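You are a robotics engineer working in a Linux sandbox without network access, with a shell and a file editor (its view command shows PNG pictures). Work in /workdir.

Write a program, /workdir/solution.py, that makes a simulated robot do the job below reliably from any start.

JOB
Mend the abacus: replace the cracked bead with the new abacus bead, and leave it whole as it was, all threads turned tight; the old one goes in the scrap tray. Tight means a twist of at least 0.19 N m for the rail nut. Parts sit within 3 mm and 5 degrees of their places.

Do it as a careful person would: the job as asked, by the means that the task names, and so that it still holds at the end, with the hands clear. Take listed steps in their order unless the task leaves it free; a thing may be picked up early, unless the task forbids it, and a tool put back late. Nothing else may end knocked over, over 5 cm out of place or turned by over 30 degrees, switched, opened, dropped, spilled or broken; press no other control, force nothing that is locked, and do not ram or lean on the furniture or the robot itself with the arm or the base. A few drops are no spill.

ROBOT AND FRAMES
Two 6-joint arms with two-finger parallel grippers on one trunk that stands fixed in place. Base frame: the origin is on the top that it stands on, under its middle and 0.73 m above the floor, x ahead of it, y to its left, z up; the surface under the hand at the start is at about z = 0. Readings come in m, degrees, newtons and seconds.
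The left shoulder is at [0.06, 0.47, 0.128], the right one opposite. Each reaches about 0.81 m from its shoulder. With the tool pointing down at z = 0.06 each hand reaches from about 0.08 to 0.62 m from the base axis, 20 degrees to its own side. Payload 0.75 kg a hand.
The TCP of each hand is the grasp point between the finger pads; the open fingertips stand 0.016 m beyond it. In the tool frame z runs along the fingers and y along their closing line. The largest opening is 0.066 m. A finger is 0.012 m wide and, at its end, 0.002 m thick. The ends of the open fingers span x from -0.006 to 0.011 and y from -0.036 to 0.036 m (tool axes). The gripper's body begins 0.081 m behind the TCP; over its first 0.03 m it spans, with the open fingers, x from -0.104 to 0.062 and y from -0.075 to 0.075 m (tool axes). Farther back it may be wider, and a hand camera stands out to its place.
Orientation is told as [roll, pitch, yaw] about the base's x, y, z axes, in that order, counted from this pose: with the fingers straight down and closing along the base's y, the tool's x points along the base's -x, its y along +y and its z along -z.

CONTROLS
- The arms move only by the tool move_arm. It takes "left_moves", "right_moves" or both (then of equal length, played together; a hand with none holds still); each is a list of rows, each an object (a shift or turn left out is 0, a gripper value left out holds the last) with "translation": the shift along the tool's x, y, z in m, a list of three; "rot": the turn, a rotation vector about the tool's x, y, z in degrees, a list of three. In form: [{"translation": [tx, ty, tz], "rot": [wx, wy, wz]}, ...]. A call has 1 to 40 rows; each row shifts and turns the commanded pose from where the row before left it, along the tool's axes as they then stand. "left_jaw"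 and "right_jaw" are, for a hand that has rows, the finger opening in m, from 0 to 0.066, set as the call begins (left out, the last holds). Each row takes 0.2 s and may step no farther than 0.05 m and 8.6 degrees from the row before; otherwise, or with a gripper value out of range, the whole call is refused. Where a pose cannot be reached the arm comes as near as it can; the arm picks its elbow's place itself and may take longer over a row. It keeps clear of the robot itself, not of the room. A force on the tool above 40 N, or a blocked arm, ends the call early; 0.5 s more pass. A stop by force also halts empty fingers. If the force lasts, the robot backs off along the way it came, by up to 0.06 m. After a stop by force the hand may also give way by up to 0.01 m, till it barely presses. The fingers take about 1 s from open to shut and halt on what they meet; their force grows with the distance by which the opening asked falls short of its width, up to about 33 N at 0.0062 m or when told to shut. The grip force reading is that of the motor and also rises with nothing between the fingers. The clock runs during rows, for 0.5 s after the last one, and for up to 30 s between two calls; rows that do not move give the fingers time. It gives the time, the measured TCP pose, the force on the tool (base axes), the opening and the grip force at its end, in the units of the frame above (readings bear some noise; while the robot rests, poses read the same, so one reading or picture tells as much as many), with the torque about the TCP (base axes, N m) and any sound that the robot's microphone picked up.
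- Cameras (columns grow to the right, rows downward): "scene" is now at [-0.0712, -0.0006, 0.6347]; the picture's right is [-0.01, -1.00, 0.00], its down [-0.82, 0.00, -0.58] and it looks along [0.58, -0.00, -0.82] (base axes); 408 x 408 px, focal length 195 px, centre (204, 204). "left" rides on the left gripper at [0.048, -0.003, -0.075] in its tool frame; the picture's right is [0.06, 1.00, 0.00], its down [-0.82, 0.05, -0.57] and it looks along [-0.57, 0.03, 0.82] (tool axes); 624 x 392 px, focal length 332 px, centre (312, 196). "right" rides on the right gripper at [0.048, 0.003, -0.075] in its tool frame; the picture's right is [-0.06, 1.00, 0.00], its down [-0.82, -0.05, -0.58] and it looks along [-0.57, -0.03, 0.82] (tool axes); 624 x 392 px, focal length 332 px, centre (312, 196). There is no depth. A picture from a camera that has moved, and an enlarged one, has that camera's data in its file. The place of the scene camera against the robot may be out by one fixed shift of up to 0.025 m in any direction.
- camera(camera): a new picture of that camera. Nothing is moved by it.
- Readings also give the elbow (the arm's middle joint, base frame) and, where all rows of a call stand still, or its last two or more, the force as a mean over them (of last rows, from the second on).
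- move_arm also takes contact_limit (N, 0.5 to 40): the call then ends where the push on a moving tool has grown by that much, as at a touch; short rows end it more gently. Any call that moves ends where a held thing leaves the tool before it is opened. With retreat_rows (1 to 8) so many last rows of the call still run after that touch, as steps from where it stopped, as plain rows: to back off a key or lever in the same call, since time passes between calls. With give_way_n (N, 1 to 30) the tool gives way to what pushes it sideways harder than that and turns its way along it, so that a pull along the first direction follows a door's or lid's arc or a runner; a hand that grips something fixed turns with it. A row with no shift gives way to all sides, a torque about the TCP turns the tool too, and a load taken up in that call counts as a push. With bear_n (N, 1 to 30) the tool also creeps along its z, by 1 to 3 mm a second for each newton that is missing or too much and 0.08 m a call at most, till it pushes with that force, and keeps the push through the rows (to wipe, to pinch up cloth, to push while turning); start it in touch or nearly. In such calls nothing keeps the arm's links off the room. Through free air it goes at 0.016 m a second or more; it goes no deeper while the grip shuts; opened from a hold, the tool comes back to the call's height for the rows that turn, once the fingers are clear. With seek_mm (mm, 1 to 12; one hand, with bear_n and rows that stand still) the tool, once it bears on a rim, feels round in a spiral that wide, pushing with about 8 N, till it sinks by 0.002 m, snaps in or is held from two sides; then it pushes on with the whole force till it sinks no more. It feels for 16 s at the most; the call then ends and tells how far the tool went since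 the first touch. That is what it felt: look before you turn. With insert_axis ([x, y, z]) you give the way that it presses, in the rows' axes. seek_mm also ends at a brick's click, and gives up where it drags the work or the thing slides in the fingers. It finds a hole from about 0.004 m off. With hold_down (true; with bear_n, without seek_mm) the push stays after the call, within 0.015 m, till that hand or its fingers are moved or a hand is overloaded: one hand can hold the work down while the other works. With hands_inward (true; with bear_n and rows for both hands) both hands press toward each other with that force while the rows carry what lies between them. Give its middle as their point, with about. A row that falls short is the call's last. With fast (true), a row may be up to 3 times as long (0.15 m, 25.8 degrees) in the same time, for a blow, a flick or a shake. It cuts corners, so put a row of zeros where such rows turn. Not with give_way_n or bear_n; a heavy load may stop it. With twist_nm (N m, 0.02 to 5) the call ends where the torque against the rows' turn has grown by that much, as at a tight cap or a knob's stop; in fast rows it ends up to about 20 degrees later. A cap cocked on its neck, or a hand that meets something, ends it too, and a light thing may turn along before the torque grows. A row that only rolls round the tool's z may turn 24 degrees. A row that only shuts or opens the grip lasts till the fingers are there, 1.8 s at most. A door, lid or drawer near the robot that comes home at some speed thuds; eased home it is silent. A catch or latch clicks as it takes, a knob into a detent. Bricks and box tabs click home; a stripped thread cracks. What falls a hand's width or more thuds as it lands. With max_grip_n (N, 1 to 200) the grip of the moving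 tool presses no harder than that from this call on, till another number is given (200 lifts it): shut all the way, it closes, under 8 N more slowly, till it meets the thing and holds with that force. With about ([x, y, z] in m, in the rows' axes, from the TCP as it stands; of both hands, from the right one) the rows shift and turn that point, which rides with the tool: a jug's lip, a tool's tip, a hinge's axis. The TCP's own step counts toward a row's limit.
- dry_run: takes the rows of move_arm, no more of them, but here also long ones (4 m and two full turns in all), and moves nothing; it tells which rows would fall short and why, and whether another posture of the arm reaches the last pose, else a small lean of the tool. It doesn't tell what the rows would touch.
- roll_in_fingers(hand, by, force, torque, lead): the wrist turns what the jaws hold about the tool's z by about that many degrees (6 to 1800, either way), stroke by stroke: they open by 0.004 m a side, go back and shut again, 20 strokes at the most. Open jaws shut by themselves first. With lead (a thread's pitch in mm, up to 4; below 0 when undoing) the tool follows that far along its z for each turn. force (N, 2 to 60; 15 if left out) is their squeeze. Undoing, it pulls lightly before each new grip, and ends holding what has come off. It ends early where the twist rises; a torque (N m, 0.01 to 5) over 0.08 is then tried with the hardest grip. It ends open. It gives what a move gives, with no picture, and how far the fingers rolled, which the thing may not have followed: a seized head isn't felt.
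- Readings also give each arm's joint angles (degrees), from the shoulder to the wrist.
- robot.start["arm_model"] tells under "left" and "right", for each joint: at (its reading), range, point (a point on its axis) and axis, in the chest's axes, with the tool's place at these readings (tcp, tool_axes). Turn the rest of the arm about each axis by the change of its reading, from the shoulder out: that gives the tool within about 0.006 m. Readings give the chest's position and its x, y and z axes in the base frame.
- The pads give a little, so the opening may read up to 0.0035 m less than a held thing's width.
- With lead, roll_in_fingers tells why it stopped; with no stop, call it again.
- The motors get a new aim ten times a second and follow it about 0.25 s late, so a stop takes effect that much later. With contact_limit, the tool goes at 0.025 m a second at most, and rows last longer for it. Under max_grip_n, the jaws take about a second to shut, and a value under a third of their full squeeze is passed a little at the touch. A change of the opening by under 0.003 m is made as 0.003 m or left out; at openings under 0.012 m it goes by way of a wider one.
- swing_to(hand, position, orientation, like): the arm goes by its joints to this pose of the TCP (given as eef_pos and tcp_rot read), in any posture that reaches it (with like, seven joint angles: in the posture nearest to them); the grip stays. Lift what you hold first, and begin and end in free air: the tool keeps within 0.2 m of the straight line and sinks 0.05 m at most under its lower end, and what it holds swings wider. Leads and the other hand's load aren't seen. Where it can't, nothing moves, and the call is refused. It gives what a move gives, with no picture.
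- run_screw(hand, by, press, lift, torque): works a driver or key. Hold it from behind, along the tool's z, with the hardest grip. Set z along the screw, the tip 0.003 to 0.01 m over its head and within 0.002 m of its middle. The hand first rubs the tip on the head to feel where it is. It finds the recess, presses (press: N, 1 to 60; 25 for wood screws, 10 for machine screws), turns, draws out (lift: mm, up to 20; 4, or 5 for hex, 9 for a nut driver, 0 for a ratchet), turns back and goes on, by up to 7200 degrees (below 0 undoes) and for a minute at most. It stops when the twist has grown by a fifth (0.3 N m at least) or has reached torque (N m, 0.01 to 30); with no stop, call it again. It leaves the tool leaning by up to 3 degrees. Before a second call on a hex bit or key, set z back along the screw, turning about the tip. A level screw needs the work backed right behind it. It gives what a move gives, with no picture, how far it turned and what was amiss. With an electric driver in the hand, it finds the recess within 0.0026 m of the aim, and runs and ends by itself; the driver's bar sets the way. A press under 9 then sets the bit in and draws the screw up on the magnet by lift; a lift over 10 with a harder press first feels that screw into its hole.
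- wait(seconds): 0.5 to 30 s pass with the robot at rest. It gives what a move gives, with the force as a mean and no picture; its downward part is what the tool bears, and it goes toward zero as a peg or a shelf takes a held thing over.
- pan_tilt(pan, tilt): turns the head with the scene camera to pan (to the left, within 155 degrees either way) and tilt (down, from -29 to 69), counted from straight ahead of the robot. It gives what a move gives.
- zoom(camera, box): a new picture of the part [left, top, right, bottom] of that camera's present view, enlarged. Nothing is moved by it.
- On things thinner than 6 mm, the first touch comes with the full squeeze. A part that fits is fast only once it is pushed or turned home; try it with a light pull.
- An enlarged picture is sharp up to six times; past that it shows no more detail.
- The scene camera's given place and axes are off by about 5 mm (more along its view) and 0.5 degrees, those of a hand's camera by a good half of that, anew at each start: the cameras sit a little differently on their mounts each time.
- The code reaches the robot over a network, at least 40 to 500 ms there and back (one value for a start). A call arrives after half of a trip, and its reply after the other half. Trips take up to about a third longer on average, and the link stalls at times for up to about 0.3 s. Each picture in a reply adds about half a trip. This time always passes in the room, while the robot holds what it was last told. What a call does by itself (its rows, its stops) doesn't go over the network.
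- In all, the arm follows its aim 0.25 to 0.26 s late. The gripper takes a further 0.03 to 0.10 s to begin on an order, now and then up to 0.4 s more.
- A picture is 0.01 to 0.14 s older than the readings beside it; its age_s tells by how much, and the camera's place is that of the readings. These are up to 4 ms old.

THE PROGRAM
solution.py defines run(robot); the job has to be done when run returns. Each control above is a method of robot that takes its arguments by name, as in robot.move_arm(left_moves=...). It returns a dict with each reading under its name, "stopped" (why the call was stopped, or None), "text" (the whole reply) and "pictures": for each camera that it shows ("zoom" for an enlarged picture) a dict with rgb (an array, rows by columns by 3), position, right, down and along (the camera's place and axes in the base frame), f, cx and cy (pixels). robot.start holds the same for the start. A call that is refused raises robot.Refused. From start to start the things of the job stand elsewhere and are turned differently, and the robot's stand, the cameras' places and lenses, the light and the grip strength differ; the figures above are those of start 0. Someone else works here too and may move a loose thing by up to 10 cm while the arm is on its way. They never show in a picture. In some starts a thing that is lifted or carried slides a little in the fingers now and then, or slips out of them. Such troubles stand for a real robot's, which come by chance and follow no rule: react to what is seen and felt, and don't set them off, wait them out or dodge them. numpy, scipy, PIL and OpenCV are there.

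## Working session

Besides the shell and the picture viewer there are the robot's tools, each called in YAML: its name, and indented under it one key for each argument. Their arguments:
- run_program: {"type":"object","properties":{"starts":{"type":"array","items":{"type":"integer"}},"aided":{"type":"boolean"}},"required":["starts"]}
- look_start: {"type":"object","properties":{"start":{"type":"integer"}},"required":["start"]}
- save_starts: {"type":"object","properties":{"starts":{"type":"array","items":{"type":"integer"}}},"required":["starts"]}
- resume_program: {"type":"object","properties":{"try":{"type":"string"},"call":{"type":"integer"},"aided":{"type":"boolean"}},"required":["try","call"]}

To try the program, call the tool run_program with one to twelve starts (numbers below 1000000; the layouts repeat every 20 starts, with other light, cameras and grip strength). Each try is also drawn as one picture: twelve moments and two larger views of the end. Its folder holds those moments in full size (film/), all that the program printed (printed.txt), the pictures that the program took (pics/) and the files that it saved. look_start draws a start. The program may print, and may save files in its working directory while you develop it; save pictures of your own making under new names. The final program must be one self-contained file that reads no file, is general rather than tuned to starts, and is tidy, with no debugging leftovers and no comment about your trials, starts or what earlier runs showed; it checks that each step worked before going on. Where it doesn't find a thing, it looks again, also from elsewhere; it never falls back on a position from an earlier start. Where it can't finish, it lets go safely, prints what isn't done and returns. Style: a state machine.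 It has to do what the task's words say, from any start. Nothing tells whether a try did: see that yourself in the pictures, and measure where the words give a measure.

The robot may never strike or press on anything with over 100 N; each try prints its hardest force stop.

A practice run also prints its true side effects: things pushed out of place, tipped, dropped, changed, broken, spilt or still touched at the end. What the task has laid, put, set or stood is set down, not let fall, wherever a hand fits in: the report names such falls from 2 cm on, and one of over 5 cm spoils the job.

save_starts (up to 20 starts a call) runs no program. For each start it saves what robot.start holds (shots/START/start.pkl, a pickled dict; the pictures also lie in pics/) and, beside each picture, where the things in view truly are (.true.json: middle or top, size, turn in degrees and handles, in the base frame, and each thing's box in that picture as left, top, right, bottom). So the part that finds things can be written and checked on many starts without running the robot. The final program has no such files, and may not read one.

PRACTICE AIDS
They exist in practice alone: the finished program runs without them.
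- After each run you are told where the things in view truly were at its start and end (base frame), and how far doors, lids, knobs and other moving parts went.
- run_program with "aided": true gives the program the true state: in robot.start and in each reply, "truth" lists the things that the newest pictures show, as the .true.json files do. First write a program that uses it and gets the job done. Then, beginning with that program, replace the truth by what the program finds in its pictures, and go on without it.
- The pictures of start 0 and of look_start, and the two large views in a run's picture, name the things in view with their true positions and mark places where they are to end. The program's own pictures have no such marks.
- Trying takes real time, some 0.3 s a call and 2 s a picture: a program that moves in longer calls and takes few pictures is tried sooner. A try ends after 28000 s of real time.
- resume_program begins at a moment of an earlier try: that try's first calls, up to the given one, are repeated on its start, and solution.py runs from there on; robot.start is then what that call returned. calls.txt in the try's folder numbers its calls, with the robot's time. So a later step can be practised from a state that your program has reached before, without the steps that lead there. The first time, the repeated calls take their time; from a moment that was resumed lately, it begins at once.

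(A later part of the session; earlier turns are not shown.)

```bash
cd /workdir && wc -l src/*.py && cat src/g_job.py
```

```text
    66 src/a_geom.py
   361 src/b_vision.py
   397 src/c_arm.py
   114 src/d_room.py
   302 src/e_eyes.py
   139 src/f_plan.py
   580 src/g_job.py
    47 src/x_drop.py
    15 src/x_dry.py
   124 src/x_insert.py
    36 src/x_jit.py
    61 src/x_tight.py
    91 src/z_debug.py
  2333 total


# ---------------------------------------------------------------- the job
TIGHT = .36         # N m; the job asks for 0.19 at least, and the wrist's friction adds to the reading
LIGHT_GRIP = 9      # N; leaves a loose nut free to find its thread
NUT_JAW = .037
LEAD = .001 / (2 * np.pi)
FREE = .0053        # the rise at which a nut comes off its thread
MOST_TRIES = 30


class Job:
    """A state machine. Each state is a method that returns the next one; `choose` picks the next step from where the parts are."""

    def __init__(self, robot):
        self.robot, self.belief = robot, Belief()
        self.room = Room(self.belief)
        self.eyes = Eyes(robot, self.belief, self.room)
        self.arms = [Arm(robot, hand, self.belief) for hand in HANDS]
        self.plan = Planner(self.arms, self.eyes, self.room)
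        self.arm = self.worker = self.part = self.cracked = self.trouble = None
        self.calibrated, self.removal, self.assembly, self.stops = [], [], [], 0

    def run(self):
        state = self.survey
        while state:
            try:
                state = state()
            except (Stopped, self.robot.Refused) as stop:
                self.stops += 1
                if self.stops < 30:
                    state = self.recover
                else:
                    state = self.fail(f'the arms keep stopping ({stop})') if self.stops < 33 else self.report

    def fail(self, trouble):
        self.trouble = self.trouble or trouble
        return self.finish

    # ------------------------------------------------------------ moves and looks that several states share
    def travel(self, T, jaw=None):
        arm = self.arm
        arm.follow(self.plan.route(arm, T), jaw)
        if np.linalg.norm(arm.miss(arm.within_reach(T))[0][:3]) > .012:
            arm.set_aim()
            arm.line(T)

    @staticmethod
    def rest_pose(arm):
        return grasp_pose((.25, .42 * arm.side, .32), -.3 * arm.side)

    def use(self, arm):
        """Put this arm to work and the other out of its way."""
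        if arm is not self.arm:
            if self.arm:
                self.travel(self.rest_pose(self.arm), WIDE)
            self.arm = arm
        if arm not in self.calibrated:
            self.calibrate()
        return arm

    def abacus_views(self, distance, pitches):
        return self.plan.viewpoints(self.arm, apply(self.belief.abacus, UP * .09), distance, pitches)

    def broadside_views(self):
        """Poses that show the beads from the side: the squarest from either side, then others."""
        views = self.abacus_views(.26, (.35, .15)) or self.abacus_views(.34, (.35, .15, .6))
        skew = lambda T: heading(T) - heading(self.belief.abacus)
        return sorted(views, key=lambda T: round(abs(np.cos(skew(T))) / .45))[::2]

    def calibrate(self):
        """Learn how the hand truly lies, from two unlike views of the abacus."""
        arm, used = self.arm, []
        for distance in (.34, .27, .27, .4, .34):
            views = [T for T in self.abacus_views(distance, (-.1, .15, .4)) if all(np.cos(heading(T) - yaw) < .8 for yaw, _ in used)]
            if views and sum(seen for _, seen in used) < 2:
                self.travel(views[0], WIDE)
                pic = arm.picture()
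                used.append((heading(views[0]), self.eyes.sight(arm, pic)))
                if used[-1][1]:
                    self.room.note(self.eyes.top_view(arm, pic, 0))
        if not any(seen for _, seen in used):
            raise Stopped(f'the {arm.hand} camera does not show the abacus')
        self.calibrated.append(arm)

    def sight(self, without=None):
        return self.eyes.sight(self.arm, self.arm.picture(), without)

    def resight(self):
        """Step back for a clear view of the frame, when a close one has failed."""
        self.belief.jolt()
        for T in self.broadside_views()[:3]:
            self.travel(T)
            if self.sight():
                break
        return self.choose

    def close_on(self, part, hold):
        """Shut the fingers; True if they hold the part."""
        arm = self.arm
        arm.shut()
        arm.hold = hold
        if not arm.grips(part):
            arm.open(part.width + .014)
            return False
        arm.load, part.where = part, 'hand'
        return True

    def let_go(self, where):
        arm, part = self.arm, self.arm.load
        part.note(arm.T @ arm.hold)
        arm.load, part.where, part.sure = None, where, where == 'lying' and abs(part.tilt) < STEADY
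        if where == 'lying':
            part.T[2, 3], part.tilt = 0, part.tilt * (not part.sure)
        arm.open(part.width + .014)

    def lay(self, spot):
        """Lower the load to this pose on the table, and let go."""
        arm, tool = self.arm, spot @ inv(self.arm.hold)
        arm.line(raised(tool, -.002), .007, free=False)
        arm.pass_height(tool[2, 3] + .003, -1)
        self.let_go('lying')

    def squarely_held(self):
        hold, wanted = self.arm.hold, self.arm.load.hold()
        along = .02 if self.arm.load.kind == 'rail' else .005
        return angle_between(hold, wanted) < .09 and (np.abs(hold - wanted)[:3, 3] < (along, .003, .005)).all()

    def nut_tool(self, yaw):
        """The tool pose that has the nut on the wrist's axis, and the fingertips well over the rail."""
        nut = self.part
        return level(nut.T[:2, 3], yaw, nut.home[2] + max(nut.rise, .004)) @ inv(nut.hold()) @ pose((PAD_X, 0, 0))

    def sees_nut(self):
        """Measure where the nut stands on its stud; if it is not there, it counts as lost."""
        arm, nut = self.arm, self.part
        self.belief.jolt()
        pic = arm.picture()
        self.eyes.sight(arm, pic, nut)
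        nut.where = 'stud' if self.eyes.find_on_stud(arm, pic, nut) else 'lost'
        return nut.where == 'stud'

    def reach_nut(self, yaw):
        """Bring the open fingers down round the nut; False if it is not on its stud."""
        arm, nut = self.use(self.part.arm), self.part
        nut.note(self.eyes.home(nut))
        if np.linalg.norm(arm.miss(self.nut_tool(yaw))[0] * (1, 1, 1, .03, .03, .03)) > .012:
            self.travel(raised(self.nut_tool(yaw), .022), NUT_JAW)
            if not self.sees_nut():
                return False
            arm.settle(raised(self.nut_tool(yaw), .022), .002, .006, tries=3)
            arm.line(self.nut_tool(yaw), .008)
        return self.sees_nut()

    def swing_open(self, yaw):
        """Swing the open fingers round the nut to this heading, with their tips kept over the rail."""
        arm = self.arm
        if arm.width < NUT_JAW - .003:
            arm.open(NUT_JAW)
        if abs(wrap(yaw - heading(arm.T))) > .2:
            if not arm.pass_height(self.part.home[2] + .0165, 1):
                raise Stopped('the fingertips do not rise from the rail')
            arm.roll(arm.roll_toward(yaw))

    def grip_nut(self, yaw, force=FULL_GRIP):
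        """Shut the fingers at this heading; True if it is the nut that they hold."""
        arm = self.arm
        self.swing_open(yaw)
        arm.settle(self.nut_tool(yaw), .001, .0015, .03, .2, tries=4)
        arm.shut(force)
        arm.hold = self.part.hold()
        return arm.grips(self.part)

    def turn_nut(self, start, end, force=FULL_GRIP, push=0):
        """One stroke of the wrist, from one heading to another; the fingers stay shut. False if they missed the nut."""
        arm = self.arm
        if not self.grip_nut(start, force):
            return False
        if push:
            arm.line(raised(arm.T, -push), free=False)
        arm.roll(arm.roll_toward(end))
        return True

    # ------------------------------------------------------------ states: getting to know the scene
    def survey(self):
        for arm in self.arms:
            arm.set_aim()
            arm.follow(arm.route(self.rest_pose(arm), .32), WIDE)
            replies = self.robot.start, self.robot.camera(camera=arm.hand)
            arm.mount = fit_mount(arm.told_mount, [Picture(reply['pictures'][arm.hand]) for reply in replies], WIDE)
        for pan, tilt in ((0, 62), (25, 55), (-25, 55), (0, 45)):
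            self.robot.pan_tilt(pan=pan, tilt=tilt)
            T = self.eyes.find_abacus()
            if T is not None:
                self.worker = min(self.arms, key=lambda arm: np.linalg.norm(T[:3, 3] - arm.chain.shoulder))
                facing = np.cos(heading(T) - self.worker.chain.azimuth(T[:3, 3])) < 0
                self.belief.x[:3] = *T[:2, 3], heading(T) + np.pi * facing
                self.eyes.scan_scene()
                return self.inspect
        return self.fail('the abacus was not found')

    def inspect(self):
        """Find the cracked bead, which has lost its lacquer, and list what has to come off to reach it."""
        arm, eyes, redness = self.use(self.worker), self.eyes, {}
        for T in self.broadside_views()[:4]:
            self.travel(T, WIDE)
            pic = arm.picture()
            if eyes.sight(arm, pic):
                redness.update(eyes.redness(arm, pic))
            order = sorted(redness, key=redness.get)
            if len(order) > 10 and redness[order[1]] - redness[order[0]] > .15:
                break
        else:
            return self.fail('no cracked bead was found')
        rod, tier = order[0]
        old, above = eyes.beads[rod, tier], [eyes.beads[rod, k] for k in TIERS if k > tier]
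        self.cracked, new = Part('cracked', 'cracked bead', old.home), Part('bead', 'new bead', old.home, 'lost')
        eyes.parts = [part for part in eyes.parts if part is not old] + [self.cracked, new]
        self.removal = [*eyes.nuts, eyes.rail, *above[::-1], self.cracked]
        self.assembly = [new, *above, eyes.rail, *eyes.nuts]
        for part in eyes.parts:
            part.arm = self.worker
        for nut in eyes.nuts:
            T = eyes.home(nut, STUD_TOP) @ inv(nut.hold())
            nut.arm = min(self.arms, key=lambda arm: np.linalg.norm(arm.overreach(T)) + .008 * (arm is not self.worker))
        return self.choose

    def due(self):
        """The part that the job goes on with, or None when all is in place."""
        if self.cracked.where == 'abacus':
            return next(part for part in self.removal if part.where in ('abacus', 'stud'))
        if self.cracked.where != 'tray':
            return self.cracked
        return next((part for part in self.assembly if part.where != 'abacus'), None)

    def choose(self):
        if not self.cracked:
            return self.inspect if self.worker else self.survey
        self.part = part = self.arm.load or next(iter(self.eyes.those('lost') + self.perched()), None) or self.due()
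        if not part:
            return self.check
        part.tries += 1
        if part.tries > MOST_TRIES:
            return self.fail(f'there were too many attempts with the {part.name}')
        if part.where == 'hand':
            if part is self.cracked:
                return self.scrap
            return self.put_on if part is self.due() and self.arm is part.arm and self.squarely_held() else self.set_down
        if part.where in ('lost', 'lying'):
            return self.search if part.where == 'lost' else self.pick_up
        if part.kind == 'nut':
            return self.unscrew if self.cracked.where == 'abacus' else self.screw_on
        return self.take_off

    def perched(self):
        """The parts that lie on top of the frame, in the way of the work."""
        return [part for part in self.eyes.those('lying') if part.T[2, 3] > .1]

    def seek(self, spots, found):
        """Look at some spots of the table, then over all of it, then into the corners left unseen, until `found` holds."""
        eyes, seen = self.eyes, np.zeros(XY.shape[:2], bool)
        wanted = np.min([np.linalg.norm(XY - arm.chain.shoulder[:2], axis=2) for arm in self.arms], 0) < .62
        wanted &= ~patch(self.belief.abacus, BOARD - .02)
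        for k in range(20):
            if k == len(spots):
                self.travel(self.rest_pose(self.arm))
                seen |= ndimage.binary_erosion(eyes.scan_scene(), iterations=12)
            else:
                unseen = ndimage.gaussian_filter(1. * (wanted & ~seen & (self.room.bare | ~self.room.taken)), 12)
                if unseen.max() < .06:
                    break
                xy = spots[k] if k < len(spots) else XY[np.unravel_index(unseen.argmax(), unseen.shape)]
                seen |= np.linalg.norm(XY - xy, axis=2) < .03
                view = self.plan.table_view(xy, [self.arm] + [arm for arm in self.arms if arm is not self.arm and not self.arm.load])
                if view:
                    self.use(view[0])
                    self.travel(view[1], None if self.arm.load else WIDE)
                    seen |= ndimage.binary_erosion(eyes.scan_hand(self.arm, self.arm.picture()), iterations=7)
            if found():
                return True
        return False

    def search(self):
        """Look for a lost part: on the abacus if it was last there, then round where it was last known, then anywhere."""
        part, eyes = self.part, self.eyes
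        spots, home = [] if part.T is None else [part.T[:2, 3]], eyes.home(part)[:3, 3]
        if spots and np.linalg.norm(spots[0] - home[:2]) < .06:
            arm = self.use(part.arm)
            self.belief.jolt()
            views = self.plan.viewpoints(arm, home, .19, (.3, .1))
            for T in sorted(views, key=lambda T: round(abs(np.cos(heading(T) - heading(self.belief.abacus))) / .45))[:4:2]:
                self.travel(T, WIDE)
                pic = arm.picture()
                if eyes.sight(arm, pic):
                    eyes.find_on_abacus(arm, pic, part)
                eyes.scan_hand(arm, pic)
                if part.where != 'lost':
                    return self.choose
            spots = [apply(eyes.home(part), (0, side * .055, 0))[:2] for side in (-1, 1)]
        return self.choose if self.seek(spots, lambda: part.where != 'lost') else self.fail(f'the {part.name} was not found')

    # ------------------------------------------------------------ states: taking apart
    def unscrew(self):
        nut, (look, low, high) = self.part, self.plan.stroke(self.part)
        last = high if look > low else look + np.pi      # the last stroke ends with the camera broadside
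        if not self.reach_nut(look):
            return self.choose
        rise = nut.rise
        for _ in range(12):
            if rise + (last - low) * LEAD > FREE + .0005:
                break
            rise += self.turn_nut(low, high) * (high - low) * LEAD
            self.swing_open(look)
            if not self.sees_nut():
                return self.choose
            rise = (rise + nut.rise) / 2
        self.turn_nut(low, last - 1)
        return self.lift_nut

    def lift_nut(self):
        """Lift the nut while turning on; if the frame comes along, put it back and let go."""
        arm, nut = self.arm, self.part
        start, arm.hold = arm.T @ pose(R=rot(-UP)), inv(arm.T) @ level(nut.T[:2, 3], heading(arm.T), nut.home[2] + FREE)
        if not arm.grips(nut):
            return self.recover
        arm.load, nut.where = nut, 'hand'
        arm.line(raised(start, .011), free=False)
        arm.pass_height(start[2, 3] + .007, 1)
        seen = self.eyes.load_on_frame(arm)
        if seen is None or seen[2, 3] < nut.home[2] + FREE + .0025:
            arm.line(start, .004, free=False)
            if arm.slide_in(self.eyes.home(nut, nut.entry, heading(arm.T)) @ inv(arm.hold)):
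                self.let_go('stud')
        arm.line(raised(start, .025), free=False)
        arm.pass_height(STUD_TOP + .025, 1)
        self.belief.jolt()
        return self.choose

    def take_off(self):
        part = self.part
        arm, hold = self.use(part.arm), part.hold()
        tool = lambda height=None: self.eyes.home(part, height) @ inv(hold)
        self.travel(tool(part.entry + .012), part.width + .014)
        if not self.sight():
            return self.resight
        arm.settle(tool(part.entry + .012), .0015, .004)
        arm.line(tool())
        self.sight()
        arm.settle(tool(), .0008, .001, .012, .012)
        if self.close_on(part, hold):
            arm.line(tool(part.entry + .012), .006, free=False)
            self.eyes.gauge(arm, arm.picture())
        else:
            arm.line(tool(part.entry + .012))
            part.where, part.T = 'lost', self.eyes.home(part)
        self.belief.jolt()
        return self.choose

    # ------------------------------------------------------------ states: the table and the tray
    def set_down(self):
        arm, part, eyes = self.arm, self.part, self.eyes
        spot = self.plan.spot(arm, eyes.tray[:2, 3] if part is self.cracked and eyes.tray is not None else eyes.home(part)[:2, 3])
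        if spot is None:
            return self.fail(f'there is no free spot for the {part.name}')
        self.travel(raised(spot @ inv(arm.hold), HOVER))
        pic, planned = arm.picture(), arm.hold
        eyes.gauge(arm, pic)
        view = eyes.top_view(arm, pic, 0)
        around = view.seen & patch(level(spot[:2, 3], heading(spot)), part.spine[-1, :2] + .035)
        if (view.green[around] < .5).sum() > max(.15 * around.sum(), 25):
            self.room.bare &= ~(around & (view.green < .5))
            return self.choose
        if angle_between(planned, arm.hold) > .15:
            return self.choose
        self.lay(spot)
        arm.line(raised(arm.T, HOVER))
        if not eyes.find_lying(arm, part):
            part.where = 'lost'
        return self.choose

    def pick_up(self):
        part, eyes = self.part, self.eyes
        grasp = self.plan.grasp(part)
        if grasp is None:
            return self.look_closer
        (arm, grip, hold), planned = grasp, (part.T, part.tilt)
        self.use(arm)
        self.travel(raised(part.T @ grip, HOVER), part.width + .014)
        for height in (.014, 0):
            if not self.finds_lying():
                return self.choose
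            moved = gap(part.T, planned[0])
            if np.linalg.norm(moved[:3]) > .02 or abs(moved[5]) > .3 or abs(wrap(part.tilt - planned[1])) > .3:
                return self.choose
            tool = raised(part.T @ grip, height)
            arm.line(tool, .007)
            arm.settle(tool, .0012 + height / 10, .0012 + height / 5, tries=4)
        held = self.close_on(part, hold)
        arm.line(raised(tool, HOVER), .008, free=False)
        if held:
            eyes.gauge(arm, arm.picture())
        else:
            part.sure = False
        return self.choose

    def finds_lying(self):
        if self.eyes.find_lying(self.arm, self.part):
            return True
        self.eyes.mistakes.append(self.part.T[:2, 3])
        self.part.where = 'lost'
        return False

    def look_closer(self):
        """A part seems to lie where it cannot be taken; see whether that is so."""
        part = self.part
        view = None if part.sure else self.plan.table_view(part.T[:2, 3], self.arms)
        if not view:
            return self.fail(f'the {part.name} lies out of reach')
        self.use(view[0])
        self.travel(view[1], WIDE)
        self.finds_lying()
        return self.choose

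    def scrap(self):
        arm, part, eyes = self.arm, self.part, self.eyes
        if eyes.tray is None and not self.seek([], lambda: eyes.tray is not None):
            return self.fail('the scrap tray was not found')
        tool = self.plan.over_tray(arm, part, arm.hold)
        if tool is None:
            able = [other for other in self.arms if self.plan.over_tray(other, part, part.hold()) is not None]
            if not able:
                return self.fail('the scrap tray is out of reach')
            part.arm = able[0]
            return self.set_down
        self.travel(tool @ pose(-.1 * UP))
        if not eyes.sees_tray(eyes.top_view(arm, arm.picture(), TRAY_H * .7)):
            last, eyes.tray = eyes.tray[:2, 3], None
            return self.choose if self.seek([last], lambda: eyes.tray is not None) else self.fail('the scrap tray was not found')
        arm.line(raised(tool, .035))
        arm.settle(raised(tool, .035), .003, .003, tries=2)
        arm.line(tool, .007, free=False)
        self.let_go('tray')
        arm.line(raised(tool, .06), jaw=.04)
        arm.open(WIDE)
        if not eyes.in_tray(eyes.top_view(arm, arm.picture(), .012)):
            part.where = 'lost'
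        return self.choose

    # ------------------------------------------------------------ states: putting together
    def put_on(self):
        arm, part, eyes = self.arm, self.part, self.eyes
        yaw = self.plan.stroke(part)[0] if part.kind == 'nut' else None
        tool = lambda height, shift=(0, 0, 0): eyes.home(part, height, yaw) @ pose(shift) @ inv(arm.hold)
        toward_arm = np.sign(apply(inv(self.belief.abacus), arm.chain.shoulder)[1])
        aside = (0, .032 * toward_arm, 0) if part.kind == 'rail' else (.015, 0, 0)
        if np.linalg.norm(arm.miss(tool(part.entry))[0][:2]) > .01:
            self.travel(tool(part.entry + .016, aside))
        else:
            arm.line(tool(part.entry + .016, aside))
        pic = arm.picture()
        if not eyes.gauge(arm, pic) or not self.squarely_held():
            return self.set_down
        if not eyes.sight(arm, pic):
            return self.resight
        arm.line(tool(part.entry + .009))
        if not eyes.gauge(arm, arm.picture()) or not self.squarely_held():
            return self.set_down
        if part.kind == 'rail':
            arm.settle(tool(part.entry + .004), .0006, .0015, .012, .003, tries=8)
        else:
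            arm.settle(tool(part.entry + .004), .001, .0015, .02, .1, tries=3)
        arm.line(tool(part.entry - .004), .003, free=False)
        self.belief.jolt()
        seat = part.home[2] + {'nut': FREE, 'rail': 0}.get(part.kind, .004)
        if arm.slide_in(tool(part.entry)) and self.has_sunk(part.entry - .002):
            arm.line(tool(seat - .002), .005, free=False)
            arm.pass_height(tool(seat + (.0015 if part.kind == 'rail' else .003))[2, 3], -1)
            if self.has_sunk(seat + (.002 if part.kind == 'rail' else .004)):
                part.rise = FREE * (part.kind == 'nut')
                self.let_go('stud' if part.kind == 'nut' else 'abacus')
                if part.kind != 'nut':
                    arm.line(raised(arm.T, part.entry + .012 - part.home[2]))
                return self.choose
        arm.line(tool(part.entry + .012), .005, free=False)
        part.misses += 1
        return self.choose if part.misses % 3 else self.set_down

    def has_sunk(self, height):
        """Whether the load is round its rod or studs, and all of it lower than this."""
        part = self.part
        seen = self.eyes.load_on_frame(self.arm)
        if seen is None:
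            seen = inv(self.belief.abacus) @ self.arm.T @ self.arm.hold
        return apply(seen, part.spine)[:, 2].max() < height and np.linalg.norm((seen[:3, 3] - part.home)[:2]) < .004

    def screw_on(self):
        """Run the nut down with a light grip till it is about a turn from its seat."""
        nut, (look, low, high) = self.part, self.plan.stroke(self.part)
        if not self.reach_nut(look):
            return self.choose
        for _ in range(10):
            if nut.rise < .001:
                return self.tighten
            self.turn_nut(high, low, LIGHT_GRIP, push=.002 * (nut.rise > FREE - .0008))
            self.swing_open(look)
            if not self.sees_nut():
                break
        return self.choose

    def tighten(self):
        """Turn the nut on with the hardest grip till it holds against the twist, and see that it sits on the rail."""
        arm, nut, (look, low, high) = self.arm, self.part, self.plan.stroke(self.part)
        twists = [0]
        for _ in range(6):
            if self.grip_nut(high):
                twists.append(arm.wring(arm.roll_toward(low), TIGHT, max(twists) > TIGHT / 3))
            self.swing_open(look)
            if not self.sees_nut() or nut.rise > .002:
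                break
            if max(twists) > TIGHT or sum(twist > .78 * TIGHT for twist in twists) > 2:      # fingers with a weak grip slip sooner
                nut.where, nut.rise = 'abacus', 0
                break
        return self.choose

    # ------------------------------------------------------------ states: trouble and the end
    def recover(self):
        """After a stop: see whether the load is still there, and back off upward."""
        for arm in self.arms:
            arm.read(self.robot.wait(seconds=.5))
        arm = self.arm
        if arm:
            if arm.load and not arm.grips(arm.load):
                self.let_go('lost')
            elif not arm.load and self.part:
                arm.open(max(arm.width, self.part.width + .014))
            on_frame = np.abs(apply(inv(self.belief.abacus), arm.T[:3, 3])[1]) < .02
            if arm.load and arm.load.kind == 'nut' and on_frame and self.cracked.where == 'abacus' and arm.T[2, 3] < STUD_TOP + .019:
                self.let_go('stud')
            height = max(arm.T[2, 3] + .03, .21 * on_frame)
            arm.line(raised(arm.T, height - arm.T[2, 3]), free=False)
            arm.pass_height(height - .008, 1)
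            arm.set_aim()
        self.belief.jolt()
        return self.finish if self.trouble else self.choose

    def check(self):
        """Look the abacus over: no bead may be pale or missing."""
        arm, eyes = self.use(self.worker), self.eyes
        for T in self.broadside_views()[:4]:
            self.travel(T, WIDE)
            pic = arm.picture()
            redness = eyes.redness(arm, pic) if eyes.sight(arm, pic) else {}
            if len(redness) > 15 and min(redness.values()) > .7 * np.median(list(redness.values())):
                return self.finish
        return self.fail('the beads do not all show at their places')

    def finish(self):
        """Put down anything still held, and take the hand out of the way."""
        arm = self.arm
        if arm and arm.load:
            arm.load.arm = arm
            spot = self.plan.spot(arm, arm.T[:2, 3])
            if spot is not None:
                self.travel(raised(spot @ inv(arm.hold), HOVER))
                self.lay(spot)
        if arm:
            self.travel(self.rest_pose(arm))
        return self.report

    def report(self):
        if self.trouble:
            undone = [f'the {part.name} is not in its place' for part in self.assembly if part.where != 'abacus']
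            undone += ['the cracked bead is not in the scrap tray'] * (not self.cracked or self.cracked.where != 'tray')
            print('; '.join([f'Not done: {self.trouble}'] + undone) + '.')
        else:
            print('The abacus is mended, its nuts are tight, and the cracked bead is in the scrap tray.')


def run(robot):
    Job(robot).run()
```

```bash
cd /workdir && cat src/a_geom.py src/c_arm.py
```

```text
import cv2
import numpy as np
from scipy import ndimage
from scipy.spatial.transform import Rotation

# ---------------------------------------------------------------- poses
UP = np.array([0, 0, 1.])


def pose(p=(0, 0, 0), R=None):
    T = np.eye(4)
    T[:3, 3] = p
    if R is not None:
        T[:3, :3] = R
    return T


def inv(T):
    return pose(-T[:3, :3].T @ T[:3, 3], T[:3, :3].T)


def apply(T, X):
    return np.asarray(X, float) @ T[:3, :3].T + T[:3, 3]


def rot(v):
    return cv2.Rodrigues(np.asarray(v, float))[0]


def rotvec(R):
    return Rotation.from_matrix(R).as_rotvec()


def unit(v):
    return v / (np.linalg.norm(v, axis=-1, keepdims=True) + 1e-12)


def nudged(T, d):
    """T shifted by d[:3] and turned by d[3:] about its own origin, both in the outer axes."""
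    return pose(T[:3, 3] + d[:3], rot(d[3:]) @ T[:3, :3])


def gap(A, B):
    """The nudge that takes B to A."""
    return np.r_[A[:3, 3] - B[:3, 3], rotvec(A[:3, :3] @ B[:3, :3].T)]


def level(xy, yaw=0, z=0):
    return pose((xy[0], xy[1], z), rot(UP * yaw))


def raised(T, height):
    return pose(UP * height) @ T


def heading(T):
    return np.arctan2(-T[..., 0, 1], T[..., 1, 1])


def wrap(angle):
    return (angle + np.pi) % (2 * np.pi) - np.pi


def angle_between(A, B):
    """The angle between the z axes of two poses."""
    return np.arccos(np.clip(A[:3, 2] @ B[:3, 2], -1, 1))


# ---------------------------------------------------------------- arms
HANDS = ('left', 'right')
JOINTS = [0, 1, 3, 4, 5, 6]
DOWN = np.diag([-1., 1, -1])
FRICTION = np.radians([.25, .58, .52, .19, .17, .35])      # how far a joint trails its aim, either way
SLIP = np.radians([.13, .2, .18, .07, .08, .12])           # how unevenly a joint makes a small step
SCATTER = .001                                             # how far the aim of any one move is off
STRETCH = .592                                             # the farthest that the wrist is sent from the shoulder
SWING = np.radians(75)                                     # the farthest that an arm is swung toward the trunk
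TWIST = np.radians(155)                                    # the farthest that the wrist is rolled either way
LONG_ROLL = np.radians(23.9)                               # the most that the wrist rolls in one row
WIDE, FULL_GRIP = .066, 200
PAD_X = .002                                               # how far the middle of the pads lies off the wrist's axis


class Stopped(Exception):
    """A move ended early, or the hand no longer holds its load."""


def grasp_pose(p, yaw, pitch=0):
    """Fingers down at p; the camera looks toward `yaw`, and `pitch` swings the fingertips that way."""
    return pose(p, rot(UP * yaw) @ rot((0, -pitch, 0)) @ DOWN)


class Chain:
    """The joints of one arm."""

    def __init__(self, model, chest):
        self.axes = unit(np.array(model['axis'])[JOINTS])
        self.points = np.array(model['point'])[JOINTS] + chest
        self.zero = np.radians(model['at'])[JOINTS]
        U, _, V = np.linalg.svd(np.array(model['tool_axes']).T)
        self.tool = pose(model['tcp'] + chest, U @ V)
        self.shoulder = self.points[1]
        self.wrist = apply(inv(self.tool), self.points[4])
        self.upper, self.fore = np.linalg.norm(self.points[[1, 4]] - self.points[2], axis=1)

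    def forward(self, q):
        """The tool's pose, its rates by joint, and the joints' places."""
        T, axes, points = np.eye(4), [], []
        for axis, point, angle in zip(self.axes, self.points, q - self.zero):
            axes.append(T[:3, :3] @ axis)
            points.append(apply(T, point))
            R = rot(axis * angle)
            T = T @ pose(point - R @ point, R)
        T = T @ self.tool
        return T, np.c_[np.cross(axes, T[:3, 3] - points), axes].T, np.array(points)

    def levers(self, q):
        """How far out from the shoulder and from the elbow the wrist's weight hangs."""
        points = self.forward(q)[2]
        out = np.hypot(*(points[[4, 2]] - self.shoulder)[:, :2].T)
        return np.array([0, out[0], out[0] - out[1], 0, 0, 0])

    def solve(self, T, q, forward=None):
        for _ in range(40):
            now, J = (forward or self.forward)(q)[:2]
            miss = gap(T, now)
            if np.abs(miss).max() < 2e-6:
                break
            change = np.linalg.solve(J.T @ J + 1e-6 * np.eye(6), J.T @ miss)
            q = q + change / max(1, np.abs(change).max() / .3)
        return q

    def azimuth(self, p):
        return np.arctan2(p[..., 1] - self.shoulder[1], p[..., 0] - self.shoulder[0])

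    def wrist_at(self, T):
        return T[..., :3, :3] @ self.wrist + T[..., :3, 3]

    def elbow_at(self, T):
        out = self.wrist_at(T) - self.shoulder
        length = np.linalg.norm(out, axis=-1, keepdims=True)
        along = (length ** 2 + self.upper ** 2 - self.fore ** 2) / (2 * length)
        over = unit(np.cross(np.cross(out, UP), out))
        return self.shoulder + out * along / length + over * np.sqrt(np.maximum(self.upper ** 2 - along ** 2, 0))

    def wrist_angles(self, T):
        """How far the forearm is rolled, the wrist is bent and the hand is rolled at a tool pose."""
        wrist = self.wrist_at(T)
        forearm = unit(wrist - self.elbow_at(T))
        hinge = unit(np.cross(forearm, T[..., :3, 2]))
        x, y = ((hinge * T[..., :3, k]).sum(-1) for k in (0, 1))
        level_hinge = unit(np.cross(UP, wrist - self.shoulder))
        return np.arccos((hinge * level_hinge).sum(-1)), np.arccos((forearm * T[..., :3, 2]).sum(-1)), np.arctan2(-x, y)

    def roll_at(self, T):
        return self.wrist_angles(T)[2]


class Belief:
    """A Kalman filter for where the abacus stands and for how each hand truly lies against its readings.

    Per arm it holds six joint offsets, the give of shoulder and elbow under weight, and a rest that fades as the arm moves."""
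    REST = np.array([.0012] * 3 + [.004] * 3)

    def __init__(self):
        arm = np.r_[np.radians([2, 1.5, 1.5, 3.5, 2, 3.5]), .03, .03, self.REST]
        self.x = np.zeros(31)
        self.P = np.diag(np.r_[.015, .015, .03, arm, arm] ** 2)

    @property
    def abacus(self):
        return level(self.x[:2], self.x[2])

    def jolt(self):
        """The frame has been touched, so it may have shifted in its stand."""
        self.P[:3, :3] += np.diag([.0006, .0006, .004]) ** 2

    @staticmethod
    def share_of(arm):
        return 3 + 14 * HANDS.index(arm.hand) + np.arange(14)

    def true(self, arm, q):
        """The true pose of the tool at the read joints q, its rates by joint and its rates by state."""
        x, levers = self.x[self.share_of(arm)], arm.chain.levers(q)
        T, J, _ = arm.chain.forward(q + x[:6] + levers * np.r_[0, x[6:8], 0, 0, 0])
        H = np.zeros((6, len(self.x)))
        H[:, self.share_of(arm)] = np.c_[J, (J * levers)[:, 1:3], np.eye(6)]
        return nudged(T, x[8:]), J, H

    def against_abacus(self, arm):
        """The rates by state of the tool's pose against the abacus, in the axes of the abacus."""
        T, _, H = self.true(arm, arm.q)
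        H[:2, :2] = -np.eye(2)
        H[:, 2] = -np.r_[np.cross(UP, T[:3, 3] - self.abacus[:3, 3]), UP]
        return np.kron(np.eye(2), self.abacus[:3, :3].T) @ H

    def doubt(self, H):
        return np.sqrt(np.diag(H @ self.P @ H.T))

    def fade(self, arm, travel):
        keep, rest = np.exp(-travel / 1.2), self.share_of(arm)[8:]
        self.x[rest] *= keep
        self.P[rest] *= keep
        self.P[:, rest] *= keep
        self.P[rest, rest] += (1 - keep ** 2) * self.REST ** 2

    def learn(self, H, miss, noise):
        gain = self.P @ H.T @ np.linalg.inv(H @ self.P @ H.T + noise)
        self.x += gain @ miss
        self.P -= gain @ H @ self.P
        self.P = (self.P + self.P.T) / 2


class Arm:
    """Moves one hand to true poses, making up for the sag and the friction of its joints."""

    def __init__(self, robot, hand, belief):
        self.robot, self.hand, self.belief = robot, hand, belief
        self.side = 1 if hand == 'left' else -1
        self.chain = Chain(robot.start['arm_model'][hand], np.array(robot.start['chest position']))
        self.q, self.bias = self.chain.zero, np.zeros(6)
        self.load, self.hold = None, np.eye(4)      # the part in the fingers, and its pose in the tool's axes
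        self.read(robot.start)
        self.lose_aim()
        self.mount = self.told_mount = inv(self.chain.forward(self.q)[0]) @ Picture(robot.start['pictures'][hand]).told
        belief.learn(self.true(self.q)[2][:3], np.zeros(3), np.eye(3) * .006 ** 2)

    # readings
    def locate(self, T, near):
        q = self.chain.solve(T, near)
        self.belief.fade(self, np.linalg.norm((q - self.q) * (1, 1, 1, 1, 1, .3)))
        self.q = q

    def read(self, reply):
        R = Rotation.from_euler('xyz', reply[self.hand + '_tcp_rot'], degrees=True).as_matrix() @ DOWN
        self.locate(pose(reply[self.hand + '_eef_pos'], R), np.radians(reply[self.hand + '_joint angles'])[JOINTS])
        self.width, self.twist = reply[self.hand + '_width'], reply[self.hand + '_moment'] @ R[:, 2]
        return reply

    def picture(self):
        pic = Picture(self.robot.camera(camera=self.hand)['pictures'][self.hand])
        self.locate(pic.told @ inv(self.told_mount), self.q)
        pic.hide_fingers(self.mount, self.width)
        return pic

    def true(self, q):
        return self.belief.true(self, q)

    @property
    def T(self):
        return self.true(self.q)[0]

    @property
    def eye(self):
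        return self.T @ self.mount

    @property
    def tip(self):
        """The point of the tool whose place counts: the underside of the load, or the spot between the pads."""
        return self.hold[:3, 3] if self.load else UP * .009

    @property
    def crosswise(self):
        """Whether the pads hold the load by its faces or edges rather than by its girth."""
        return abs(self.hold[1, 2]) > .15

    def grips(self, part):
        return (.01 if self.crosswise else part.width - .007) < self.width < part.width + .003

    def miss(self, T):
        """How far the tip and the tool's turn are from what T asks, and the rates of that by joint."""
        now, J, _ = self.true(self.q)
        J = np.r_[J[:3] + np.cross(J[3:].T, now[:3, :3] @ self.tip).T, J[3:]]
        return np.r_[apply(T, self.tip) - apply(now, self.tip), gap(T, now)[3:]], J

    # reach
    def overreach(self, T):
        """The level shift that would bring the wrist within the arm's length and within its swing."""
        wrist = self.chain.wrist_at(T)
        out = wrist - self.chain.shoulder
        flat = out * (1, 1, 0)
        length, radius = (np.linalg.norm(v, axis=-1, keepdims=True) for v in (out, flat))
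        swing = -self.side * self.chain.azimuth(wrist)[..., None] - self.belief.x[self.belief.share_of(self)[0]]
        return self.side * np.cross(UP, flat) * np.maximum(swing - SWING, 0) - flat / radius * np.maximum(length - STRETCH, 0)

    def reaches(self, T):
        """Whether the arm takes up a tool pose as it is, with its joints well inside their ranges."""
        forearm, bend, roll = self.chain.wrist_angles(T)
        roomy = np.linalg.norm(self.chain.wrist_at(T) - self.chain.shoulder, axis=-1) > .2
        return (np.linalg.norm(self.overreach(T), axis=-1) < .001) & roomy & (forearm < 1.2) & (bend > .4) & (bend < 2.05) & (np.abs(roll) < TWIST)

    def within_reach(self, T):
        """T, leant about the tip as far as the arm's reach asks."""
        for _ in range(30):
            shift, tip = self.overreach(T), apply(T, self.tip)
            if np.linalg.norm(shift) < 5e-5 or T[2, 2] > -.6:
                break
            lever = self.chain.wrist_at(T) - tip
            R = rot(np.cross(lever, shift) / max(lever @ lever, 2 * np.linalg.norm(shift)))
            T = pose(tip - R @ tip, R) @ T
        return T

    # the aim of the joints, which they trail by their sag and their slack
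    def sag(self, q):
        return self.bias + np.radians([0, .6, -.5, 0, 0, 0]) + np.radians([0, -3.6, 0, 0, 0, 0]) * self.chain.levers(q)

    def rebias(self, way):
        """After a move in free air; `way` is the direction in which each joint last moved, or 0."""
        lag = self.aim - self.q - self.sag(self.q)
        self.slack = np.where(way == 0, np.clip(lag, -FRICTION, FRICTION), way * FRICTION)
        scatter, doubt = np.linalg.inv(self.chain.forward(self.q)[1])[:, :3] * SCATTER, (.8 * FRICTION) ** 2
        noise = scatter @ scatter.T + np.diag(doubt + SLIP ** 2 + (way == 0) * FRICTION ** 2)
        self.bias = np.clip(self.bias + doubt * np.linalg.solve(noise, lag - self.slack), -.02, .02)

    def lose_aim(self):
        self.aim, self.slack = self.q, np.clip(-self.sag(self.q), -FRICTION, FRICTION)

    def set_aim(self):
        """Tell the robot the aim outright; only in free air."""
        self.bias = np.zeros(6)
        aim = self.q + self.sag(self.q)
        T = self.chain.forward(aim)[0]
        angles = Rotation.from_matrix(T[:3, :3] @ DOWN).as_euler('xyz', degrees=True)
        try:
            self.read(self.robot.swing_to(hand=self.hand, position=T[:3, 3].tolist(), orientation=angles.tolist(),
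                                          like=np.insert(np.degrees(aim), 2, 0).tolist()))
        except self.robot.Refused:
            return
        self.aim = aim
        self.rebias(np.zeros(6))

    def rows(self, aims):
        poses, rows = [self.chain.forward(q)[0] for q in [self.aim] + aims], []
        for a, b in zip(poses, poses[1:]):
            d = gap(inv(a) @ b, np.eye(4))
            n = int(max(np.linalg.norm(d[:3]) / .045, np.linalg.norm(d[3:]) / .145)) + 1
            rows += [{'translation': (rot(-d[3:] * k / n) @ d[:3] / n).tolist(), 'rot': np.degrees(d[3:] / n).tolist()} for k in range(n)]
        return rows

    def play(self, rows, aim, jaw=None, **options):
        if jaw is not None:
            options[self.hand + '_jaw'] = float(min(jaw, WIDE))
        self.aim = aim
        for k in range(0, len(rows), 40):
            reason = self.read(self.robot.move_arm(**{self.hand + '_moves': rows[k:k + 40]}, **options))['stopped']
            if reason:
                self.lose_aim()
                raise Stopped(reason)
        if self.load and self.width < self.load.width / 3:
            raise Stopped('the fingers are empty')

    # moves
    def open(self, jaw):
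        self.play([{}], self.aim, jaw, max_grip_n=FULL_GRIP)

    def shut(self, force=FULL_GRIP):
        """Shut the fingers, with each joint's aim amid its slack, where the joint stands firmest."""
        aim, self.slack = self.aim - self.slack, np.zeros(6)
        self.play(self.rows([aim]) + [{}] * 4, aim, 0, max_grip_n=force)

    def roll_toward(self, yaw):
        """The turn of the wrist, within its range, after which the camera looks toward `yaw`."""
        now = self.chain.roll_at(self.T)
        return now - wrap(now + yaw - heading(self.T))

    def roll(self, angle):
        """Turn the wrist alone; a positive angle runs a nut down."""
        n = int(abs(angle) / LONG_ROLL - 1e-6) + 1
        T, J, _ = self.chain.forward(self.aim)
        change = np.eye(6)[5] * angle * np.sign(J[3:, 5] @ T[:3, 2])
        self.slack[5] = np.sign(change[5]) * FRICTION[5]
        self.play([{'rot': [0, 0, float(np.degrees(angle) / n)]}] * n, self.aim + change)

    def wring(self, angle, torque, biting):
        """Roll in steps, shorter ones once the thread bites, till the twist reaches the torque or the fingers stray.

        Returns the greatest twist."""
        start, most = self.T, 0
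        while angle > .05 and most < torque and np.hypot(*(self.T - start)[:2, 3]) < .005:
            stride = min(angle, LONG_ROLL / 2 if biting or most > torque / 3 else LONG_ROLL)
            self.roll(stride)
            angle, most = angle - stride, max(most, -self.twist)
        return most

    def follow(self, poses, jaw=None, free=True):
        """Pass through true poses that lie close together; `free` tells that nothing holds the hand back."""
        start, q, slack, aims = self.q, self.q, self.slack, []
        for T in poses:
            before, q = q, self.chain.solve(self.within_reach(T), q, self.true)
            slack = np.clip(slack + 6 * (q - before), -FRICTION, FRICTION)
            aims.append(q + self.sag(q) + slack)
        self.slack = slack
        self.play(self.rows(aims), aims[-1], jaw)
        if free:
            self.rebias(np.sign(slack) * (np.abs(slack) == FRICTION) * (np.abs(self.q - start) > .001))

    def line(self, T, pace=.01, jaw=None, free=True):
        """Go straight to T, at most `pace` in a row."""
        now = self.T
        d = gap(T, now)
        n = int(max(np.linalg.norm(d[:3]) / pace, np.linalg.norm(d[3:]) / .1)) + 1
        self.follow([nudged(now, d * (k + 1) / n) for k in range(n)], jaw, free)

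    def pass_height(self, height, way):
        """Go up (way 1) or down (way -1) at least as far as this height, aiming farther while the joints stick; True if it got there."""
        for extra in (.002, .005, .009):
            short = (height - self.T[2, 3]) * way
            if short > 0:
                self.line(raised(self.T, way * (short + extra)), .005, free=False)
        return (height - self.T[2, 3]) * way <= 0

    def route(self, end, height):
        """Poses that lead up from here, across at the given height with little lean, and down to `end`."""
        ends = []
        for T in (self.T, end):
            yaw = self.chain.azimuth(self.chain.wrist_at(T)) + self.chain.roll_at(T)
            ends.append(np.r_[T[:3, 3], yaw, rotvec(rot(-UP * yaw) @ T[:3, :3] @ DOWN)])
        sides, way = [], []
        for e in ends:
            top = np.r_[e[:2], max(e[2], height), e[3], e[4:] / max(1, np.linalg.norm(e[4:]) / .36)]
            sides.append([e] + [np.r_[(e + top)[:3] / 2, e[3:]]] * bool((top - e)[4:].any()) + [top])
        corners = sides[0] + sides[1][::-1]
        for a, b in zip(corners, corners[1:]):
            n = int(max(np.linalg.norm((b - a)[:3]) / .03, np.linalg.norm((b - a)[3:]) / .13) + .99)
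            way += [a + (b - a) * (k + 1) / n for k in range(n)] + [b] * min(n, 2)
        return [self.within_reach(pose(w[:3], rot(UP * w[3]) @ rot(w[4:]) @ DOWN)) for w in way[:-1] or ends[1:]]

    def settle(self, T, across=.001, height=.0015, tilt=.02, turn=.02, tries=6):
        """In free air, step those joints that bring the tool within the given bounds of T most surely."""
        T, bounds, bias = self.within_reach(T), np.array([across, across, height, tilt, tilt, turn]), self.bias
        for k in range(tries + 3):
            miss, J = self.miss(T)
            miss, J = miss / bounds, J / bounds[:, None]
            worst = max(np.hypot(*miss[:2]), abs(miss[2]), np.hypot(*miss[3:5]), abs(miss[5]))
            if worst <= (1 if k < tries else 2) or np.abs(self.bias - bias).max() > .02:
                break
            options = []
            for pick in range(1, 64):
                use = (pick >> np.arange(6)) & 1
                change = np.linalg.solve((J * use).T @ (J * use) + 300 * np.eye(6), (J * use).T @ miss)
                risk = use * SLIP * np.where(change * self.slack > 0, .6, 1)
                options.append((((miss - J @ change) ** 2).sum() + ((J * risk) ** 2).sum(), change * use))
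            change = min(options, key=lambda option: option[0])[1]
            way, before = np.sign(change), self.q
            aim = self.aim + change + way * np.maximum(.8 * (FRICTION - way * self.slack), .1 * FRICTION)
            self.play(self.rows([aim]), aim)
            self.rebias(way * ((self.q - before) * way > np.minimum(.3 * np.abs(change), .001)))

    def slide_in(self, T):
        """Work a load that rests on a tip toward T, in small steps mostly of the wrist; True once it has sunk below T."""
        pushes = 0
        for steps_left in range(14, -1, -1):
            miss, J = self.miss(self.within_reach(T))
            if miss[2] > .003 or not steps_left:
                return miss[2] > .003
            off = np.hypot(*miss[:2])
            push = pushes < 7 and (off < .0012 or miss[2] < 0)
            pushes += push
            shift, A = np.r_[unit(miss[:2]) * min(.0025, 1.5 * off), -.001 * push], np.r_[J[:3], .03 * J[3:]]
            change = np.linalg.solve(A.T @ A + np.diag([.003, .03, .03, .0003, .0003, .003]), J[:3].T @ shift)
            change *= np.linalg.norm(shift) / (np.linalg.norm(J[:3] @ change) + 1e-9)
            change[5] += (miss[5] - J[5] @ change) / J[5, 5]
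            self.play(self.rows([self.aim + change]), self.aim + change)
```

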